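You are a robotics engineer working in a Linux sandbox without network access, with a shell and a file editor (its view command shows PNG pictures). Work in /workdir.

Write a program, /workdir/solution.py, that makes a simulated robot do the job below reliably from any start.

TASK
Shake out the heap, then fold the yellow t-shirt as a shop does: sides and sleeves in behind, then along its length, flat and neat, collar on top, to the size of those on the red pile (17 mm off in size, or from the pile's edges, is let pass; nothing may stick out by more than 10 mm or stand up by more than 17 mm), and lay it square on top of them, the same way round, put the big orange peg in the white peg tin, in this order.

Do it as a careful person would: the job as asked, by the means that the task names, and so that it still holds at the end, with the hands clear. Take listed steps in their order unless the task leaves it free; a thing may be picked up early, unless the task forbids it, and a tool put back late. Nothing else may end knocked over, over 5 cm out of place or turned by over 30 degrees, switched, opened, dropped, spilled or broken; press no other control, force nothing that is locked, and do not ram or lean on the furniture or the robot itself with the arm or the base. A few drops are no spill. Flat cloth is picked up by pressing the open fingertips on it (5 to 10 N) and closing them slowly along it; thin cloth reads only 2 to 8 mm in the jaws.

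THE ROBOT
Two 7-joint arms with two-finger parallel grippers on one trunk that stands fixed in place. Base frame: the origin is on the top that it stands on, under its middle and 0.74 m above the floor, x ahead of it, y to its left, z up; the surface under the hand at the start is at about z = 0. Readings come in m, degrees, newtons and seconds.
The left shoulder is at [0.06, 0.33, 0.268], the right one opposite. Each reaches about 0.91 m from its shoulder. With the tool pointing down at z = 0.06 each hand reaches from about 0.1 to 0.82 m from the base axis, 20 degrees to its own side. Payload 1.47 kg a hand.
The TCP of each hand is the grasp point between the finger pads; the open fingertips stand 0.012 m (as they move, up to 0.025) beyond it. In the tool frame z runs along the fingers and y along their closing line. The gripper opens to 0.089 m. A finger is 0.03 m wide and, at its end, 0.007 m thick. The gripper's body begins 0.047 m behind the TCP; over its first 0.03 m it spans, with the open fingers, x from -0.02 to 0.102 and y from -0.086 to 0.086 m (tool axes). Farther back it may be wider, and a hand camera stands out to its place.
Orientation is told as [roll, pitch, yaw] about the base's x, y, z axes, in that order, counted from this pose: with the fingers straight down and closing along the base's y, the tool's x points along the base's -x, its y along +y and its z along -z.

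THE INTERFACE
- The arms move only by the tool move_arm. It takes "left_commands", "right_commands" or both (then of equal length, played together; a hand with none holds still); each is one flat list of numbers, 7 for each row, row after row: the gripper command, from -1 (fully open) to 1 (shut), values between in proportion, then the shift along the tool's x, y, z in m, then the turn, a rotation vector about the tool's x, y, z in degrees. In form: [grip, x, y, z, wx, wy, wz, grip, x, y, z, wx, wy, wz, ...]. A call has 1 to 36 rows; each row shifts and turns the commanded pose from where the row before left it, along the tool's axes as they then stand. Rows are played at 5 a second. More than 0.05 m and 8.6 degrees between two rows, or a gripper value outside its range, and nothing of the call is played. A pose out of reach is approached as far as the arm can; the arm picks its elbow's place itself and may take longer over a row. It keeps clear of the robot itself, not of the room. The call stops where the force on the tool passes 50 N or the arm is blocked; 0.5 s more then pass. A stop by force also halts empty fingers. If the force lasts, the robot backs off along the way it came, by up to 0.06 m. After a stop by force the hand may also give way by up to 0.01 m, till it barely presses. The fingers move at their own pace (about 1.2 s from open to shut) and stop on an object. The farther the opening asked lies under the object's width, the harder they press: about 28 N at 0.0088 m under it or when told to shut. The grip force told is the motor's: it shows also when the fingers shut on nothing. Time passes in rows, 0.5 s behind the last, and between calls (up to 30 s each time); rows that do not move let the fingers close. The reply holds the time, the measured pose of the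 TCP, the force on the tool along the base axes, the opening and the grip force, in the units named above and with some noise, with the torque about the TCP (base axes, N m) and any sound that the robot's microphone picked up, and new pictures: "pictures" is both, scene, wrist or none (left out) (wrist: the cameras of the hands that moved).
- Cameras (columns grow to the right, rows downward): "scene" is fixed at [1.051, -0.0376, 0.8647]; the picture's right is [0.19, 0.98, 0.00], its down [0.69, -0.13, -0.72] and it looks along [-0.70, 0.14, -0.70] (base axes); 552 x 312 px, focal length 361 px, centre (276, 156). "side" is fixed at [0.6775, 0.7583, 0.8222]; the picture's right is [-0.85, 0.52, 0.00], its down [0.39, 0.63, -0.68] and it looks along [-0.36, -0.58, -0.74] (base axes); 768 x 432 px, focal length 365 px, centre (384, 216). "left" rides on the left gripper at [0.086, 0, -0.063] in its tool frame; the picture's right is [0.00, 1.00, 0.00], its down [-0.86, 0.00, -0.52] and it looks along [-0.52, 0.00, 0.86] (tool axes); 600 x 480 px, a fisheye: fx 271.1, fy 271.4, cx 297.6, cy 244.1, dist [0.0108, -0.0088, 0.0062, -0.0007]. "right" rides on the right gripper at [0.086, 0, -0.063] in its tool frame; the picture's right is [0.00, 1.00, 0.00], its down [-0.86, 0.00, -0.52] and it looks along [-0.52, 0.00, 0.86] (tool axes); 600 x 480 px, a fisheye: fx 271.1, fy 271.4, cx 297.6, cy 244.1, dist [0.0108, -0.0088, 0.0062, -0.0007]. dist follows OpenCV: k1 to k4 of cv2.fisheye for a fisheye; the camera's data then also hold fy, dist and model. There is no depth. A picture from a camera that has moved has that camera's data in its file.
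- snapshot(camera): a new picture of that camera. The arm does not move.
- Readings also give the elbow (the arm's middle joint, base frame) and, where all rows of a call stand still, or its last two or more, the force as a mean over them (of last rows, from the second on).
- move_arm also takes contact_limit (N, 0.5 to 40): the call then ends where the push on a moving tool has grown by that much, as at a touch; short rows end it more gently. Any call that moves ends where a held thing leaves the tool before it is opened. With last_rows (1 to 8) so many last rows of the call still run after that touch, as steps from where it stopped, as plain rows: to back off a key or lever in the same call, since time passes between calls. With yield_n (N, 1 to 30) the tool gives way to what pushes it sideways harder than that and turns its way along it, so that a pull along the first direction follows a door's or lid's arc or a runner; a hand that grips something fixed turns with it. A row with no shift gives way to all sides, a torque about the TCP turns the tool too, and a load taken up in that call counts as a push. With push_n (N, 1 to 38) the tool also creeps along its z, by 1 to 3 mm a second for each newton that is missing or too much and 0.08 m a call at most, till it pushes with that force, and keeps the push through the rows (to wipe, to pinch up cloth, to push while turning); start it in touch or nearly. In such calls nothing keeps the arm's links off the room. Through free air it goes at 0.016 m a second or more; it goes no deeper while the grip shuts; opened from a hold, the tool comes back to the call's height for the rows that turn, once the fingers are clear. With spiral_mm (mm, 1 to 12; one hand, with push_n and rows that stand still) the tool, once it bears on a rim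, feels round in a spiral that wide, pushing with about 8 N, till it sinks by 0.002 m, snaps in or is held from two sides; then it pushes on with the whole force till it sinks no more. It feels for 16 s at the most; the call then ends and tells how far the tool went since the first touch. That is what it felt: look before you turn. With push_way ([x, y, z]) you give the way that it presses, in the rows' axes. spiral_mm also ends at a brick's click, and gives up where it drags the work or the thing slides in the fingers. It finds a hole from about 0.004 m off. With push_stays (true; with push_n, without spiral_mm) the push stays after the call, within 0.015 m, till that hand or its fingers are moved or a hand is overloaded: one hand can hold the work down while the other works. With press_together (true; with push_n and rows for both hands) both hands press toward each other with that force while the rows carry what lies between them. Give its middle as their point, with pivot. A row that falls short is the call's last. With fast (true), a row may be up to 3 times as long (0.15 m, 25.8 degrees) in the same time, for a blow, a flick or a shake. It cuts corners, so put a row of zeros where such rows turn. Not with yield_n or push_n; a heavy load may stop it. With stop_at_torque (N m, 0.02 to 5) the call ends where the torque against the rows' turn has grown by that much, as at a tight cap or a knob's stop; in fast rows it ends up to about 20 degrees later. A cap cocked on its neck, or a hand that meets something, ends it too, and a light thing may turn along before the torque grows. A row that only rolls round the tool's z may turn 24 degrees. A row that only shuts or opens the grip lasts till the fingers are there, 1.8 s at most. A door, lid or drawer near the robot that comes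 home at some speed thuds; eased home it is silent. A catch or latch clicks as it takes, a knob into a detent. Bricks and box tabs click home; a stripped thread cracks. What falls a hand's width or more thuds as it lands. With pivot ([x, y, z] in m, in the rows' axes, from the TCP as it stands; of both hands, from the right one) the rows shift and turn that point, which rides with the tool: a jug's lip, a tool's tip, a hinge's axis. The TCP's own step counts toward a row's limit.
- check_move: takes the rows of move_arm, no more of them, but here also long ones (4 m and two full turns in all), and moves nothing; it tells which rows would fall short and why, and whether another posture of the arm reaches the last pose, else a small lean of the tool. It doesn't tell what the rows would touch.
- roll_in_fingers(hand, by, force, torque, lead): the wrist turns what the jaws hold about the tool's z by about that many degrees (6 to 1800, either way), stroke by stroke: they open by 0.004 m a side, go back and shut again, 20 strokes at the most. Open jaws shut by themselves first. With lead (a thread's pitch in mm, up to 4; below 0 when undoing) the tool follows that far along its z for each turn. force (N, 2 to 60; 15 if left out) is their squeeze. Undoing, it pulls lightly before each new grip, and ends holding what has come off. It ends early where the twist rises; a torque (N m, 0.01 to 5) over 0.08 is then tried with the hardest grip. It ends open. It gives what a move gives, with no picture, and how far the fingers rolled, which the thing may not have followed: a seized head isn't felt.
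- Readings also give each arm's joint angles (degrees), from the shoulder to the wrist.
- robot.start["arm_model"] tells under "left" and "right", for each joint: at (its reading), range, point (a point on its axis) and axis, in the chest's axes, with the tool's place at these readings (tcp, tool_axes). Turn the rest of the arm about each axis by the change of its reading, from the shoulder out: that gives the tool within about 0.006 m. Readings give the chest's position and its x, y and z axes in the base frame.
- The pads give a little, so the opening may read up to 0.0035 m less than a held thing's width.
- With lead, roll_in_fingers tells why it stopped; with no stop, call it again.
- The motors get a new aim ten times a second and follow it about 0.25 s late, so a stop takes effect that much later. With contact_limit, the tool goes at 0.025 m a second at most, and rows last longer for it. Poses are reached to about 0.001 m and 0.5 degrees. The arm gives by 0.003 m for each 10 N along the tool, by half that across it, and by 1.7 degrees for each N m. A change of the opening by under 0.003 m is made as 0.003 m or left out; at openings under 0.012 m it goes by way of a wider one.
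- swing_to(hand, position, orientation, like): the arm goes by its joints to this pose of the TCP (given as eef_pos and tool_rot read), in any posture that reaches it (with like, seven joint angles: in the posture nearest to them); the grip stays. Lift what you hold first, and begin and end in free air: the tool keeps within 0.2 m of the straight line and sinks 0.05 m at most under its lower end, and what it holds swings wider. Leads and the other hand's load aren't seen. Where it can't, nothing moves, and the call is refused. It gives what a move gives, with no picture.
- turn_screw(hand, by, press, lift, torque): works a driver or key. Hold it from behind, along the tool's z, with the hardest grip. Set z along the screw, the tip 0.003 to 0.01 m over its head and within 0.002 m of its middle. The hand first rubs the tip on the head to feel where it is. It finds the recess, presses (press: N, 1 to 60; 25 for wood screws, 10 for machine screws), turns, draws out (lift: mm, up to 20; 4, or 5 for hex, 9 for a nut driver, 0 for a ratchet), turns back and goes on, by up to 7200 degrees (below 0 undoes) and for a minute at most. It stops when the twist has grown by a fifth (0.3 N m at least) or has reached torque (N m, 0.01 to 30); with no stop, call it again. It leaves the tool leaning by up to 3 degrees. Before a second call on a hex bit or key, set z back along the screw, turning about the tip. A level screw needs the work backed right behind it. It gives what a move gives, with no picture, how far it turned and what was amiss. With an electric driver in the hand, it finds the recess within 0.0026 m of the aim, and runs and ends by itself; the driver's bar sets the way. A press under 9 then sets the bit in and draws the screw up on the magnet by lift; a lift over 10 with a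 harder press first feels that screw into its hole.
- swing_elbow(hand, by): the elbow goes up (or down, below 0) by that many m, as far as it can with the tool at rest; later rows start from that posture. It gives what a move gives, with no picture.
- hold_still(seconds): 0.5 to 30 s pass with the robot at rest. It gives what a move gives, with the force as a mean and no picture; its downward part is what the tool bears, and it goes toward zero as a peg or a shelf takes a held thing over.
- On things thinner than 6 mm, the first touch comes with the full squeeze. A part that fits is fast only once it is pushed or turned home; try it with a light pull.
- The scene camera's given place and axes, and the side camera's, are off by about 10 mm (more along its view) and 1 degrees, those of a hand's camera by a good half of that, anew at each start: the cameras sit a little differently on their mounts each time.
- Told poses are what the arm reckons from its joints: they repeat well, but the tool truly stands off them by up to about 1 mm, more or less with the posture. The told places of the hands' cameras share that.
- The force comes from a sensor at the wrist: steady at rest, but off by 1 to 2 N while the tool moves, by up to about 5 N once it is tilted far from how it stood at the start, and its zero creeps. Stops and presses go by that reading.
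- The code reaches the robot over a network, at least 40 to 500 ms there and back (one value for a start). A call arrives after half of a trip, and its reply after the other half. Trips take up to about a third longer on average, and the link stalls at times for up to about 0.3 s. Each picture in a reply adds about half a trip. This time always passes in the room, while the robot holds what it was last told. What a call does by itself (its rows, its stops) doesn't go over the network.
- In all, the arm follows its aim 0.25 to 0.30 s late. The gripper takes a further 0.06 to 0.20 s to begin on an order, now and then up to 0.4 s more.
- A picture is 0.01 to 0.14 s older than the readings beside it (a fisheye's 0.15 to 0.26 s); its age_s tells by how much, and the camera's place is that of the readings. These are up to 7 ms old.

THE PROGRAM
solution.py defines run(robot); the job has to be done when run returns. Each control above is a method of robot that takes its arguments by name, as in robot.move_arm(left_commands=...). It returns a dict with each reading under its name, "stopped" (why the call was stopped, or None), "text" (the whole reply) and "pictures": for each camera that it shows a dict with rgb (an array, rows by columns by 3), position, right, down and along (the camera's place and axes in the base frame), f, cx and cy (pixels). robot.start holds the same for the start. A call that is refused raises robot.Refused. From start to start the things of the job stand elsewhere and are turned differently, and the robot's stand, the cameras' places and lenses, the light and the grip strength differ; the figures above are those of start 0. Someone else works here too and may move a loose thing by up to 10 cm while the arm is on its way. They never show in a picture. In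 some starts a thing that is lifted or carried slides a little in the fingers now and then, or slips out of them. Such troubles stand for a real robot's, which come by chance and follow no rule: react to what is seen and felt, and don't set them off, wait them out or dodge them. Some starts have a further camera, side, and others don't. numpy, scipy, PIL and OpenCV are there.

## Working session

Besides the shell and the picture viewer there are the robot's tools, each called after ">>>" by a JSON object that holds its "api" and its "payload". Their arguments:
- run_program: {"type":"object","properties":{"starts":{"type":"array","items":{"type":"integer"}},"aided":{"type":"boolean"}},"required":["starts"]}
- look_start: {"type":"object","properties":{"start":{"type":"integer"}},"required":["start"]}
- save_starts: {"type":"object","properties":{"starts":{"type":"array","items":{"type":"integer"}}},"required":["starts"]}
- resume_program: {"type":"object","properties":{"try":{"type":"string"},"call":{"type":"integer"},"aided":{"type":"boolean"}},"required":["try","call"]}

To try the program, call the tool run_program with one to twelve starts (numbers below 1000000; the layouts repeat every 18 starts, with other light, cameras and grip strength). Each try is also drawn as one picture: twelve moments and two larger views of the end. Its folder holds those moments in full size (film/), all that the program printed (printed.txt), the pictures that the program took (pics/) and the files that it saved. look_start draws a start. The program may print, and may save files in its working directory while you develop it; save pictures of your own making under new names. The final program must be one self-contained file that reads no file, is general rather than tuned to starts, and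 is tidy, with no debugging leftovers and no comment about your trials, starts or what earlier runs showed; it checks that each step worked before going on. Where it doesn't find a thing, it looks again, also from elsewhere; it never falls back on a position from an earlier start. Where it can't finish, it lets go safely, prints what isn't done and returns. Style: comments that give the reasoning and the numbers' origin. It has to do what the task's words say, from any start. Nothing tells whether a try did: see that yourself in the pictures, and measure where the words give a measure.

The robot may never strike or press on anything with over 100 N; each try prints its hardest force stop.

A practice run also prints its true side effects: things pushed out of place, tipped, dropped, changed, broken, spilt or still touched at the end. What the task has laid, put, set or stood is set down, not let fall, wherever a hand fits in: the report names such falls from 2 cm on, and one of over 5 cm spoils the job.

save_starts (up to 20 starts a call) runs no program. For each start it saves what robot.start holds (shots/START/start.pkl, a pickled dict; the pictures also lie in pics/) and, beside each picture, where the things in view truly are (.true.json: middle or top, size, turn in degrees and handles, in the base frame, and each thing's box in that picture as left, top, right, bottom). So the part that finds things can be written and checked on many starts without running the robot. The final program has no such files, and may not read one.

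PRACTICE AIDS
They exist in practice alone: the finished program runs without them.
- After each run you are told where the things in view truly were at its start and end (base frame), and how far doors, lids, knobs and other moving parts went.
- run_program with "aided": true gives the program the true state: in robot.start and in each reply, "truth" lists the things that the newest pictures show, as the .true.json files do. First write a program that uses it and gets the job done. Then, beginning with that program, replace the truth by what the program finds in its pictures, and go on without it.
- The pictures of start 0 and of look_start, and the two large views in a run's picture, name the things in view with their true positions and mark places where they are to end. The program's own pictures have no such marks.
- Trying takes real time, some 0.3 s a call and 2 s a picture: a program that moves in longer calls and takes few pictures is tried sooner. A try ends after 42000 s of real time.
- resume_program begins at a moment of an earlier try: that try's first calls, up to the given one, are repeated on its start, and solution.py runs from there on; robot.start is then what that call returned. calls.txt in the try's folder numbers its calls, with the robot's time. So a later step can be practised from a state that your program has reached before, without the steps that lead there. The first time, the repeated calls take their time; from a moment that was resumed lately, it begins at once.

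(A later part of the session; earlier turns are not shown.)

```bash
cd /workdir; ls; wc -l src/*; cat src/p1_motion.py
```

```text
__pycache__
base.py
exp
job.py
old
pics
runs
shots
solution.py
src
start0
tools
view
vis.py
   52 src/dev.py
  277 src/p1_motion.py
  365 src/p2_vision.py
  474 src/p3_job.py
 1168 total
"""Shake out a heaped t-shirt, fold it as a shop does, lay it on the red pile, put the peg in its tin.

Only the two hand cameras are used, since washing hangs in front of the fixed one. Lengths are in m and
angles in degrees, in the base frame, where the table top is z = 0.
"""
import contextlib

import cv2
import numpy as np
from scipy import ndimage
from scipy.spatial import cKDTree
from scipy.spatial.transform import Rotation

UP = np.array([0.0, 0.0, 1.0])
BOTH = ("left", "right")
SIDE = {"left": 1, "right": -1}
SIDES = np.array([1.0, -1.0])


class Setback(Exception):
    """A step did not come off. The hands let go, and the work goes on from a new look."""


def unit(v):
    return v / (np.linalg.norm(v, axis=-1, keepdims=True) + 1e-12)


def flat(v):
    """Points or directions of two or three numbers, laid into the table's plane."""
    v = np.asarray(v, float)
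    return np.concatenate([v[..., :2], np.zeros(v.shape[:-1] + (1,))], axis=-1)


def heading(angle):
    angle = np.radians(angle)
    return np.stack([np.cos(angle), np.sin(angle), 0 * angle], axis=-1)


def azimuth(v):
    return np.degrees(np.arctan2(v[..., 1], v[..., 0]))


def wrap(angle, period=360):
    return (angle + period / 2) % period - period / 2


def column(values):
    """One number for each hand, shaped so that it scales one vector for each hand."""
    return np.reshape(values, (-1, 1))


# ---------------------------------------------------------------------------------------------------------
# Moving. A pose is seven numbers: the place of the shut fingertips, the yaw (the azimuth of the hand's camera
# side), the lean (a level vector, as long as the angle by which the fingers point that way), and the gap.
# ---------------------------------------------------------------------------------------------------------

OPEN = 0.089          # the widest gap of the fingers
TIP = 0.0245          # shut fingertips stand this far beyond the TCP
WRIST = 0.27          # from the TCP back to the wrist, by the arm's model
WRIST_OFFSET = 0.076  # the model's sideways step from the wrist to the forearm
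SPAN = (0.145, 0.638)  # from shoulder to forearm's end, a little inside what the elbow's range allows
WRIST_TURN = 160      # the last joint turns 170 degrees either way from the arm's azimuth; 10 are kept in hand
ROW_SHIFT, ROW_TURN = 0.049, 8.5
ROWS_A_CALL = 14
SHOULDER = {hand: np.array([0.06, 0.33 * SIDE[hand], 0.268]) for hand in BOTH}
HAND_DOWN = np.diag([-1.0, 1.0, -1.0])  # the tool's axes at roll, pitch and yaw 0


def tip_rise(gap):
    """How much higher than shut ones the fingertips stand at this gap: they swing on links of 0.055 m."""
    return TIP + 0.030 - np.sqrt(0.055 ** 2 - (gap / 2 - 0.009) ** 2)


def tool_axes(yaw, lean):
    upright = np.column_stack([heading(yaw), np.cross(-UP, heading(yaw)), -UP])
    return Rotation.from_rotvec(np.cross(-UP, lean), degrees=True).as_matrix() @ upright


def tool_frame(hand, pose):
    """The TCP and the axes for a pose; the hand leans out or in as far as it must to reach it."""
    tip, lean = pose[:3], flat(pose[4:6])
    outward = unit(flat(tip - SHOULDER[hand]))
    for _ in range(100):
        axes = tool_axes(pose[3], lean)
        wrist = tip - (TIP + WRIST) * axes[:, 2] - SHOULDER[hand]
        along = wrist @ axes[:, 2]
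        span = np.hypot(np.linalg.norm(wrist - along * axes[:, 2]) - WRIST_OFFSET, along)
        if SPAN[0] < span < SPAN[1]:
            break
        lean = lean + outward * (0.5 if span >= SPAN[1] else -0.5)
    return tip - TIP * axes[:, 2], axes


def row_between(old, new):
    """The shift and the turn, in the old frame's axes, that lead from one tool frame to the next."""
    turn = Rotation.from_matrix(old[1].T @ new[1]).as_rotvec(degrees=True)
    return old[1].T @ (new[0] - old[0]), turn


def within_turn(hand, place, yaw):
    """The nearest yaw that the last joint can give at this place."""
    arm = azimuth(place - SHOULDER[hand])
    return np.clip(yaw, arm - WRIST_TURN, arm + WRIST_TURN)


class Arms:
    """The robot with its newest readings."""

    def __init__(self, robot):
        self.robot = robot
        self.reading = dict(robot.start)
        self.gap = {hand: OPEN for hand in BOTH}
        self.lean = {hand: np.zeros(2) for hand in BOTH}  # as last asked for, without what reach added to it

    def call(self, control, **arguments):
        try:
            reply = getattr(self.robot, control)(**arguments)
        except self.robot.Refused as refusal:
            self.reading.update(self.robot.hold_still(seconds=0.5))
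            raise Setback(f"the robot refused a move: {refusal}") from refusal
        self.reading.update(reply)
        return reply

    def frame(self, hand):
        axes = Rotation.from_euler("xyz", self.reading[hand + "_tool_rot"], degrees=True).as_matrix()
        return np.array(self.reading[hand + "_eef_pos"], float), axes @ HAND_DOWN

    def pose(self, hand):
        tcp, axes = self.frame(hand)
        tip = tcp + TIP * axes[:, 2]
        lean = unit(flat(axes[:, 2])) * np.degrees(np.arccos(np.clip(-axes[2, 2], -1, 1)))
        upright = Rotation.from_rotvec(np.cross(UP, lean), degrees=True).as_matrix() @ axes
        arm = azimuth(tip - SHOULDER[hand])
        return np.r_[tip, arm + wrap(azimuth(upright[:, 0]) - arm), lean[:2], self.gap[hand]]

    def opening(self, hand):
        return self.reading[hand + "_opening"]

    def swing(self, hand, at, yaw, lean):
        """Goes by the joints into the plain elbow-up posture, from which the yaw has its whole range."""
        tcp, axes = tool_frame(hand, np.r_[at, yaw, lean[:2]])
        arm = azimuth(tcp - SHOULDER[hand])
        like = [-SIDE[hand] * arm, -25, 0, 130, 0, 85, SIDE[hand] * (yaw - arm)]
        self.call("swing_to", hand=hand, position=tcp.tolist(), like=[float(q) for q in like],
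                  orientation=Rotation.from_matrix(axes @ HAND_DOWN).as_euler("xyz", degrees=True).tolist())

    def raise_elbow(self, hand):
        """The elbow wanders sideways from move to move, and low down it soon is in the other joints' way."""
        if abs(np.prod(np.sin(np.radians(self.reading[hand + "_joint angles"][1:3])))) > 0.17:
            self.call("swing_elbow", hand=hand, by=0.3)

    def move(self, *hands):
        return Move(self, hands)


class Move:
    """A path for one hand, or for two in step. Each argument is one value for all of them or one for each."""

    def __init__(self, arms, hands):
        self.arms, self.hands = arms, hands
        self.lean = np.array([arms.lean[hand] for hand in hands])
        self.restart()

    def restart(self):
        self.poses = [np.array([self.arms.pose(hand) for hand in self.hands])]
        self.frames = [[self.arms.frame(hand) for hand in self.hands]]

    @property
    def tip(self):
        return self.poses[-1][:, :3]

    @property
    def yaw(self):
        return self.poses[-1][:, 3]

    def to(self, at=None, yaw=None, lean=None, gap=None, rows=1, step=ROW_SHIFT):
        """Goes straight to a pose, in as many rows as the limits of a row ask for."""
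        start, goal = self.poses[-1].copy(), self.poses[-1].copy()
        if at is not None:
            goal[:, :3] = at
        if yaw is not None:
            goal[:, 3] = yaw
        if lean is not None:
            self.lean[:] = lean[..., :2]
        if at is not None or lean is not None:
            goal[:, 4:6] = self.lean
        if gap is not None:
            start[:, 6] = goal[:, 6] = gap
        far = max(np.linalg.norm((goal - start)[:, :3], axis=1).max() / step,
                  np.abs(goal - start)[:, 3].max() / ROW_TURN)
        least = max(rows, int(np.ceil(far)))
        for rows in range(least, least + 40):
            poses = np.linspace(start, goal, rows + 1)[1:]
            frames = [[tool_frame(hand, pose) for hand, pose in zip(self.hands, row)] for row in poses]
            steps = [row_between(old, new) for before, after in zip([self.frames[-1]] + frames, frames)
                     for old, new in zip(before, after)]
            if all(np.linalg.norm(shift) <= max(step, ROW_SHIFT) and np.linalg.norm(turn) <= ROW_TURN
                   for shift, turn in steps):
                self.poses += list(poses)
                self.frames += frames
                return self
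        raise Setback("a place is out of reach")

    def by(self, shift, **options):
        return self.to(self.tip + shift, **options)

    def wait(self, rows=1):
        return self.to(rows=rows)

    def play(self, pictures="none", rows_a_call=ROWS_A_CALL, **options):
        """Plays the rows so far and returns the last reply; the path then goes on from where the hands are."""
        count = len(self.poses) - 1
        for part in np.array_split(np.arange(count), -(-count // rows_a_call)):
            commands = {}
            for k, hand in enumerate(self.hands):
                rows = [np.r_[(1 - 2 * self.poses[i + 1][k, 6] / OPEN,
                               *row_between(self.frames[i][k], self.frames[i + 1][k]))] for i in part]
                commands[hand + "_commands"] = np.concatenate(rows).tolist()
                self.arms.gap[hand], self.arms.lean[hand] = self.poses[part[-1] + 1][k, 6], self.lean[k].copy()
            reply = self.arms.call("move_arm", pictures=pictures if part[-1] == count - 1 else "none",
                                   **commands, **options)
            if reply["stopped"] and "contact_limit" in options:
                break
            short = max(np.linalg.norm(self.arms.frame(hand)[0] - frame[0])
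                        for hand, frame in zip(self.hands, self.frames[part[-1] + 1]))
            if reply["stopped"] or short > 0.02:
                raise Setback(reply["stopped"] or "a hand fell short of its place")
        self.restart()
        return reply

    def pinch(self, edge, inward, yaw, inside=0.024, above=0.06, heights=(0.0, 0.0)):
        """Takes a cloth's edge, one finger pressing it down at `inside` from the edge, the other beside it.

        The hand moves inward while it shuts: the inner finger stays put, and the outer one pushes the edge up
        against it. `heights` are the aims of the outer and the inner fingertip. The outer one has to skim the
        table, so that no layer slips under it, but pressed onto the bare wood it would jam as it slides.
        """
        rise = heights[1] - heights[0]

        def lean(gap):
            return inward * np.degrees(np.arcsin(rise / (max(gap, 0.01 + 1.5 * rise) + 0.007)))

        gap = inside + 0.012
        middle = flat(edge) + inward * column(inside - gap / 2) + UP * np.mean(heights)
        self.to(middle + UP * above, yaw, lean(gap), gap).to(middle + UP * (0.016 + rise))
        self.to(middle - UP * tip_rise(gap)).wait()
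        rows = round(gap / 0.012)
        for k in range(rows):
            lower = tip_rise(max(0.02, gap * (1 - k / rows)))
            self.to(middle + inward * 0.4 * gap * (k + 1) / rows - UP * lower, None, lean(gap * (1 - (k + 1) / rows)), 0)
        return self.wait()

    def fold_over(self, end, lean=0, turn=0):
        """Carries pinched cloth over to `end` on a tent-shaped way, on which the flap never pulls at its fold."""
        start, yaw, first = self.tip.copy(), self.yaw.copy(), flat(self.lean)
        half = np.linalg.norm(flat(end - start), axis=1, keepdims=True) / 2
        rows = max(6, int(np.ceil(half.max() / 0.013)), int(np.abs(turn).max() / 7.5))
        for k in np.arange(1, rows + 1) / rows:
            s = (k + (1 - np.cos(np.pi * k)) / 2) / 2
            height = half * (0.375 * np.sqrt(max(0, 1 - (2 * s - 1) ** 2)) + 0.45 * (1 - abs(2 * s - 1)))
            self.to(start + (end - start) * s + UP * (height + 0.004 * (k < 1)), yaw + turn * k,
                    first * (1 - k) + unit(flat(start - end)) * lean * k)
        return self

    def release(self, way, gap=0.03):
        """Opens, and strokes the bit that stood between the fingers flat along `way` before it rises."""
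        dip = gap / 2 * np.sin(np.radians(np.linalg.norm(self.lean, axis=1)))  # of a leaning hand's lower finger
        self.by(UP * column(dip), gap=gap).by(way * 0.012 + UP * 0.003).by(way * 0.012 + UP * 0.008)
        return self.by(way * 0.006 + UP * 0.02).by(UP * 0.045)

    def check_hold(self):
        """Shut fingers read 0 when empty and at least 2 mm on cloth."""
        for hand in self.hands:
            if self.arms.opening(hand) < 0.001:
                raise Setback(f"the {hand} hand holds nothing")
        return self
```

```bash
cd /workdir; cat src/p2_vision.py
```

```text
# ---------------------------------------------------------------------------------------------------------
# Seeing. Pictures are redrawn as maps of a level plane. What lies at that height is at the same place in all
# of them and what stands above it is not, so the part that all maps agree on is a thing's outline there.
# ---------------------------------------------------------------------------------------------------------

CAMERA_AT = np.array([0.086, 0.0, -0.063])  # the hand camera's place and axes in the tool frame
CAMERA_AXES = np.array([[0, 1, 0], [-0.856, 0, -0.517], [-0.517, 0, 0.856]]).T


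class Grid:
    """A map of the table around a centre, with +x up and +y to the left."""

    def __init__(self, centre, half, cell):
        self.cell, self.corner = cell, np.asarray(centre[:2], float) + half
        self.shape = tuple(int(2 * h / cell) for h in np.broadcast_to(half, 2))

    def points(self, z):
        rows, columns = np.indices(self.shape, dtype=np.float32)
        x, y = self.corner[0] - self.cell * rows, self.corner[1] - self.cell * columns
        return np.stack([x, y, 0 * x + z], axis=-1).astype(np.float32)

    def places(self, pixels):
        return flat(self.corner - self.cell * np.asarray(pixels, float)[..., ::-1])

    def pixels(self, places):
        return ((self.corner - places[..., :2]) / self.cell)[..., ::-1]


class View:
    """A hand camera's picture; `mount` is the shift and the turn by which the camera sits off its told place."""

    def __init__(self, picture, opening, mount):
        self.picture, self.opening = picture, opening
        told = np.array([picture["right"], picture["down"], picture["along"]], float).T
        self.at = np.array(picture["position"], float) + told @ mount[:3]
        self.axes = told @ Rotation.from_rotvec(mount[3:]).as_matrix()
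        # Usable is the lens's circle above the gripper's body, less the two fingers and their links.
        self.clear = np.zeros(picture["rgb"].shape[:2], np.uint8)
        cv2.circle(self.clear, (int(picture["cx"]), int(picture["cy"])), 285, 1, -1)
        self.clear[405:] = 0
        end = TIP + 0.006 - tip_rise(opening)
        finger = ((-0.008, end), (0.014, end), (-0.008, -0.035), (0.04, -0.035), (0.06, -0.06))
        for side in SIDES:
            box = np.array([(x, side * (opening / 2 + y), z) for x in (-0.022, 0.022) for y, z in finger])
            shape = self.lens((box - CAMERA_AT) @ CAMERA_AXES).astype(np.int32)
            cv2.fillConvexPoly(self.clear, cv2.convexHull(shape), 0)

    def lens(self, rays):
        """OpenCV's fisheye model; rays more than 80 degrees off the axis go outside the picture."""
        picture, k = self.picture, self.picture["dist"]
        radius = np.hypot(rays[..., 0], rays[..., 1]) + 1e-9
        angle = np.arctan2(radius, rays[..., 2])
        bent = angle * np.polyval([k[3], k[2], k[1], k[0], 1], angle ** 2)
        scale = np.where(angle < 1.4, bent, 10) / radius
        return np.stack([picture["cx"] + picture["f"] * rays[..., 0] * scale,
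                         picture["cy"] + picture["fy"] * rays[..., 1] * scale], axis=-1).astype(np.float32)

    def onto(self, grid, z):
        """The map of the plane at height z, and where it is seen no flatter than about 25 degrees."""
        rays = grid.points(z) - self.at.astype(np.float32)
        pixels = self.lens(rays @ self.axes.astype(np.float32))
        seen = cv2.remap(self.clear, pixels, None, cv2.INTER_NEAREST) > 0
        seen &= np.linalg.norm(rays, axis=-1) < 2.3 * (self.at[2] - z)
        return cv2.remap(self.picture["rgb"], pixels, None, cv2.INTER_LINEAR), seen


def hsv(rgb):
    """Hue in degrees, saturation and value from 0 to 1, after the picture's grain is smoothed away."""
    return cv2.split(cv2.cvtColor(cv2.GaussianBlur(rgb, (0, 0), 0.7).astype(np.float32) / 255, cv2.COLOR_RGB2HSV))


# The hues' limits lie between neighbours: pile 0 to 11, peg 12 to 30, shirt 37 to 49, table 87 to 159.
def yellow(hue, saturation, value):
    """Sunlight bleaches the shirt and clips its red; the table's shadows beside it take on a dark olive."""
    return ((hue > 33) & (hue < np.where(value > 0.95, 64, 56)) & (value > 0.18)
            & (saturation > np.interp(value, [0.6, 0.9, 1.0], [0.45, 0.24, 0.14])))


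def green(hue, saturation, _):
    return (hue > 70) & (hue < 170) & (saturation > 0.04)


def red(hue, saturation, value):
    return ((hue < 15) | (hue > 335)) & (saturation > 0.3) & (value > 0.18)


def orange(hue, saturation, value):
    return (hue > 8) & (hue < 33) & (saturation > np.interp(value, [0.7, 0.95], [0.38, 0.22])) & (value > 0.18)


def pale(hue, saturation, _):
    return (saturation < 0.12) | ((saturation < 0.33) & (hue < 80))


def neither_shirt_nor_table(hue, saturation, value):
    return ((hue < 28) | (hue > 172)) & (saturation > 0.4) & (value > 0.18)


def morph(mask, operation, radius):
    kernel = cv2.getStructuringElement(cv2.MORPH_ELLIPSE, (2 * radius + 1, 2 * radius + 1))
    return cv2.morphologyEx(mask.astype(np.uint8), operation, kernel) > 0


def agreement(views, grid, z, colour):
    """For each cell, the share of the views that show it in this colour, among those that see it."""
    votes, voters = np.zeros(grid.shape), np.zeros(grid.shape)
    for view in views:
        rgb, seen = view.onto(grid, z)
        votes += colour(*hsv(rgb)) & seen
        voters += seen
    return votes / np.maximum(voters, 1)


def camera_mount(views, centre):
    """How a camera sits on its mount: the correction at which the table's grain matches in all its views.

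    The told place is some 5 mm and 0.5 degrees off, which would cost up to 10 mm on the table. This is a
    Gauss-Newton fit from coarse to fine, on maps freed of shading, held near the told place by a weak prior.
    """
    grid = Grid(centre, np.array([0.30, 0.36]), 0.002)
    prior = 20 * np.diag([0.006 ** -2] * 3 + [0.01 ** -2] * 3)
    mount = np.zeros(6)
    for blur, stride in ((4, 3), (4, 3), (2.5, 2), (1.5, 2), (1, 1)):
        maps = []
        for view in (View(told.picture, told.opening, mount) for told in views):
            rgb, seen = view.onto(grid, 0.0)
            seen &= morph(morph(green(*hsv(rgb)), cv2.MORPH_CLOSE, 3), cv2.MORPH_ERODE, 3)
            weight = seen.astype(np.float32)

            def smooth(image, sigma):
                return (cv2.GaussianBlur(image * weight, (0, 0), sigma)
                        / (cv2.GaussianBlur(weight, (0, 0), sigma) + 1e-6))

            grain = np.log(rgb[..., 1].astype(np.float32) + 12)
            grain = smooth(grain, blur) - smooth(grain, 2.5 * blur)
            grain /= np.sqrt(smooth(grain ** 2, 5 * blur) + 1e-4)
            some = np.s_[::stride, ::stride]
            dx, dy = (-slope[some] / grid.cell for slope in np.gradient(grain))
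            rays = grid.points(0.0)[some] - view.at
            normal = np.stack([dx, dy, -(dx * rays[..., 0] + dy * rays[..., 1]) / rays[..., 2]], axis=-1)
            effect = np.concatenate([normal @ view.axes, np.cross(rays, normal) @ view.axes], axis=-1)
            maps.append((grain[some], morph(seen, cv2.MORPH_ERODE, int(blur) + 1)[some], effect))
        pairs = [(a, b, a[1] & b[1]) for i, a in enumerate(maps) for b in maps[:i]]
        effects = np.concatenate([a[2][both] - b[2][both] for a, b, both in pairs])
        errors = np.concatenate([a[0][both] - b[0][both] for a, b, both in pairs])
        weighted = effects.T / (1 + (errors / 0.8) ** 2)
        mount = mount + np.linalg.solve(weighted @ effects + prior, 1.5 * weighted @ errors - prior @ mount)
    return mount


def polyline(corners, spacing):
    """Evenly spaced points along the straight pieces between the corners."""
    corners = np.asarray(corners, float)
    length = np.r_[0, np.cumsum(np.linalg.norm(np.diff(corners, axis=0), axis=1))]
    steps = np.linspace(0, length[-1], max(2, round(length[-1] / spacing) + 1))
    return np.column_stack([np.interp(steps, length, values) for values in corners.T])


class Outline:
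    """The edge of a patch on a map, as points 2 mm apart that run anticlockwise."""

    SPACING = 0.002

    def __init__(self, contour, grid):
        points = grid.places(contour[:, 0])
        points = ndimage.gaussian_filter1d(points, 1.5, axis=0, mode="wrap")
        points = polyline(np.vstack([points, points[:1]]), self.SPACING)[:-1]
        slices = np.cross(points, np.roll(points, -1, axis=0))[:, 2] / 2
        self.centre = slices @ (points + np.roll(points, -1, axis=0)) / 3 / slices.sum()
        self.area = abs(slices.sum())
        self.points = points if slices.sum() > 0 else points[::-1]
        self.normals = unit(np.cross(np.roll(self.points, -3, axis=0) - np.roll(self.points, 3, axis=0), UP))
        self.tree = cKDTree(self.points)

    def distance(self, places):
        return self.tree.query(places)[0]

    def corners(self, leg=0.03):
        """The outward corners as (place, inward direction, turn), judged over legs of this length."""
        k = round(leg / self.SPACING)
        before = unit(self.points - np.roll(self.points, k, axis=0))
        after = unit(np.roll(self.points, -k, axis=0) - self.points)
        turn = wrap(azimuth(after) - azimuth(before))
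        peaks = (turn > 45) & (turn == ndimage.maximum_filter1d(turn, 2 * k + 1, mode="wrap"))
        return [(self.points[i], unit(after[i] - before[i]), turn[i]) for i in np.flatnonzero(peaks)]

    def farthest_corner(self, way):
        """The corner that lies farthest along `way`; a right angle counts for 2 cm more than a blunt one."""
        corners = self.corners() or [(p, unit(self.centre - p), 45) for p in self.points]
        return max(corners, key=lambda corner: corner[0] @ way + 0.02 * min(corner[2], 90) / 45)[:2]

    def box(self):
        """The smallest rectangle round it, as its centre, its long axis, its length and its width."""
        corners = flat(cv2.boxPoints(cv2.minAreaRect(self.points[:, :2].astype(np.float32))))
        short, long = sorted([corners[1] - corners[0], corners[2] - corners[1]], key=np.linalg.norm)
        return corners.mean(axis=0), unit(long), np.linalg.norm(long), np.linalg.norm(short)

    def fit(self, model, frame):
        """Slides a frame till the model's (u, v) points lie on the outline; returns it and their misses."""
        for _ in range(15):
            places = frame.place(*model.T)
            miss, nearest = self.tree.query(places)
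            normals, pivot = self.normals[nearest], places.mean(axis=0)
            effects = np.column_stack([normals[:, :2], np.cross(places - pivot, normals)[:, 2]])
            weighted = effects.T / (1 + (miss / 0.005) ** 2)
            errors = np.sum((self.points[nearest] - places) * normals, axis=1)
            change = np.linalg.solve(weighted @ effects + np.diag([0.1, 0.1, 0.001]), weighted @ errors)
            turn = Rotation.from_rotvec(UP * change[2])
            frame = Frame(pivot + turn.apply(frame.origin - pivot) + flat(change), turn.apply(frame.down))
        return frame, self.distance(frame.place(*model.T))


def outlines(mask, grid, least_area):
    """The patches of a mask, largest first."""
    contours, _ = cv2.findContours(mask.astype(np.uint8), cv2.RETR_EXTERNAL, cv2.CHAIN_APPROX_NONE)
    found = [Outline(c, grid) for c in contours if cv2.contourArea(c) * grid.cell ** 2 > least_area]
    return sorted(found, key=lambda outline: -outline.area)


class Frame:
    """A shirt's own measures: v runs from the collar's points down its length, u across it."""

    def __init__(self, origin, down):
        self.origin, self.down = flat(origin), unit(flat(down))
        self.across = np.cross(UP, self.down)

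    def place(self, u, v):
        return self.origin + np.multiply.outer(u, self.across) + np.multiply.outer(v, self.down)

    def measures(self, places):
        return (places - self.origin) @ self.across, (places - self.origin) @ self.down


class Table:
    """The top's outline: the hull of the green planks, which also spans their sunlit and covered parts."""

    def __init__(self, views):
        grid = Grid([0.4, 0.0], np.array([0.55, 1.1]), 0.004)
        planks = morph(agreement(views, grid, 0.0, green) > 0.6, cv2.MORPH_CLOSE, 3)
        found = outlines(morph(planks, cv2.MORPH_OPEN, 2), grid, 0.2)
        if not found:
            raise Setback("the table is not in sight")
        self.corners = flat(cv2.boxPoints(cv2.minAreaRect(found[0].points[:, :2].astype(np.float32))))
        self.far_edge = np.sort(self.corners[:, 0])[2]

    def patches(self, views, grid, z, colour, least_area, share=0.85, beyond=0.0):
        """The outlines of one colour at height z, leaving out the floor and the wood past the table's edge."""
        top = np.zeros(grid.shape, np.uint8)
        corners = self.corners + np.sign(self.corners - self.corners.mean(axis=0)) * beyond
        cv2.fillConvexPoly(top, grid.pixels(corners).round().astype(np.int32), 1)
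        mask = (agreement(views, grid, z, colour) > share) & (top > 0)
        return outlines(morph(morph(mask, cv2.MORPH_CLOSE, 2), cv2.MORPH_OPEN, 2), grid, least_area)


# The t-shirt as it lies flat: its length, the width of its hem, and its top edge from shoulder to shoulder.
SHIRT_LENGTH, HEM_WIDTH = 0.42, 0.318
SHOULDERS = polyline([(-0.135, 0.047), (-0.051, 0), (-0.028, 0.011), (0, 0.014),
                      (0.028, 0.011), (0.051, 0), (0.135, 0.047)], 0.005)
PILE_SIZE = (0.189, 0.229)
PILE_TOP = 0.042  # two folded shirts of 21 mm
TIN_RADIUS, TIN_HEIGHT = 0.045, 0.06
PEG_LENGTH, PEG_HEIGHT = 0.068, 0.016


def find_hem(outline):
    """The hem's corners, left one first, and the way up the shirt; None if no edge passes for the hem.

    No other edge of the shirt is a third of a metre long with a straight side square to it at both ends.
    """
    best, least = None, 0.0138
    corners = [corner[0] for corner in outline.corners()]
    for a in corners:
        for b in corners:
            inward = np.cross(UP, unit(b - a))
            if not 0.78 < np.linalg.norm(b - a) / HEM_WIDTH < 1.15 or (outline.centre - a) @ inward < 0.06:
                continue
            # A hem may be cut askew by 8 degrees.
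            sides = [0.12 * heading(azimuth(inward) + skew) for skew in (-6, 0, 6)]
            miss = min(max(outline.distance(polyline(edge, 0.005)).mean()
                           for edge in ((a, b), (a, a + side), (b, b + side))) for side in sides)
            if miss < least:
                best, least = (np.array(sorted([a, b], key=lambda p: -p[1])), inward), miss
    return best


def find_flat_shirt(outline, hem):
    """The shirt's frame if it lies flat: collar and shoulders whole, square to the sides and at full length."""
    corners, inward = hem
    middle = corners.mean(axis=0)
    sides = [outline.points[outline.tree.query(corner + 0.15 * inward)[1]] - corner for corner in corners]
    along = Frame(middle, -sum(sides))
    u, v = along.measures(outline.points)
    top, miss = outline.fit(SHOULDERS, Frame(along.place(0, v[np.abs(u) < 0.08].min()), along.down))
    shirt = Frame(top.origin, middle - top.origin)
    skew = max(abs(wrap(azimuth(way) - azimuth(shirt.down))) for way in (top.down, along.down))
    whole = abs(np.linalg.norm(middle - top.origin) / SHIRT_LENGTH - 1) < 0.12
    return shirt if whole and skew < 7 and miss.mean() < 0.005 and miss.max() < 0.02 else None


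class Packet:
    """A folded shirt: its frame with the origin amid the collar end, its size and its middle."""

    def __init__(self, outline, down=None):
        centre, axis, length, _ = outline.box()
        if down is None:
            collar = SHOULDERS[np.abs(SHOULDERS[:, 0]) < 0.075]
            down = min((axis, -axis), key=lambda way: outline.fit(
                collar, Frame(centre - way * length / 2, way))[1].mean())
        if abs(axis @ down) < 0.7:
            axis = np.cross(axis, UP)
        frame = Frame(centre, axis * np.sign(axis @ down))
        # The two long sides give a finer direction than the box, which any one bump tilts.
        for _ in range(2):
            u, v = frame.measures(outline.points)
            sides = [(side * u > 0.04) & (np.abs(v - 0.01) < 0.07) for side in SIDES]
            if min(side.sum() for side in sides) < 5:
                raise Setback("what should be a folded shirt has no straight sides")
            slope, middle = np.mean([np.polyfit(v[side], u[side], 1) for side in sides], axis=0)
            frame = Frame(frame.place(middle, 0), frame.down + slope * frame.across)
        u, v = frame.measures(outline.points)
        self.outline, self.frame = outline, Frame(frame.place(0, v.min()), frame.down)
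        self.width = np.median(u[sides[0]]) - np.median(u[sides[1]])
        end = v[(v > 0) & (np.abs(u) < 0.07)]
        self.length = np.median(end) - v.min()
        self.centre = self.frame.place(0, self.length / 2)
        self.pose = Frame(self.centre, frame.down)
        self.sticks_out = max(np.abs(u).max() - self.width / 2, v.max() - np.median(end))


def find_tin(views, grid, table):
    """The tin's middle, where a pale disc ends in a bright rim at the tin's height; None if there is none."""
    reach = int((TIN_RADIUS + 0.012) / grid.cell)
    radius = np.hypot(*np.mgrid[-reach:reach + 1, -reach:reach + 1]) * grid.cell - TIN_RADIUS

    def mean_over(image, low, high):
        ring = ((radius > low) & (radius <= high)).astype(np.float32)
        return cv2.filter2D(image.astype(np.float32), -1, ring / ring.sum())

    rim, voters = np.zeros(grid.shape), np.zeros(grid.shape)
    for view in views:
        rgb, seen = view.onto(grid, TIN_HEIGHT)
        # White differs most from the green planks in red.
        brightness = np.log(rgb[..., 0] + 20.0)
        whole = mean_over(seen, -1, 0.006) > 0.97
        rim += whole * (mean_over(brightness, -0.004, 0) - mean_over(brightness, 0.001, 0.006))
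        voters += whole
    disc = mean_over(agreement(views, grid, TIN_HEIGHT, lambda *shade: pale(*shade) | orange(*shade)), -1, -0.002)
    # The arms' own feet, which are white and round too, stand behind x = 0.15.
    points = grid.points(0.0)
    on_table = ((points[..., :2] > table.corners.min(axis=0)[:2] + 0.03)
                & (points[..., :2] < table.corners.max(axis=0)[:2] - 0.03)).all(axis=-1) & (points[..., 0] > 0.17)
    score = rim / np.maximum(voters, 1) * (disc > 0.6) * on_table
    best = np.unravel_index(score.argmax(), grid.shape)
    return grid.places(best[::-1]) if score[best] > 0.15 else None


def find_peg(views, grid, table):
    """The peg's middle and long axis; None if nothing orange has its size."""
    for outline in table.patches(views, grid, PEG_HEIGHT * 0.75, orange, 0.0003, share=0.6, beyond=-0.008):
        centre, axis, length, width = outline.box()
        if abs(length - PEG_LENGTH) < 0.02 and 0.009 < width < 0.034:
            return centre, axis
    return None
```

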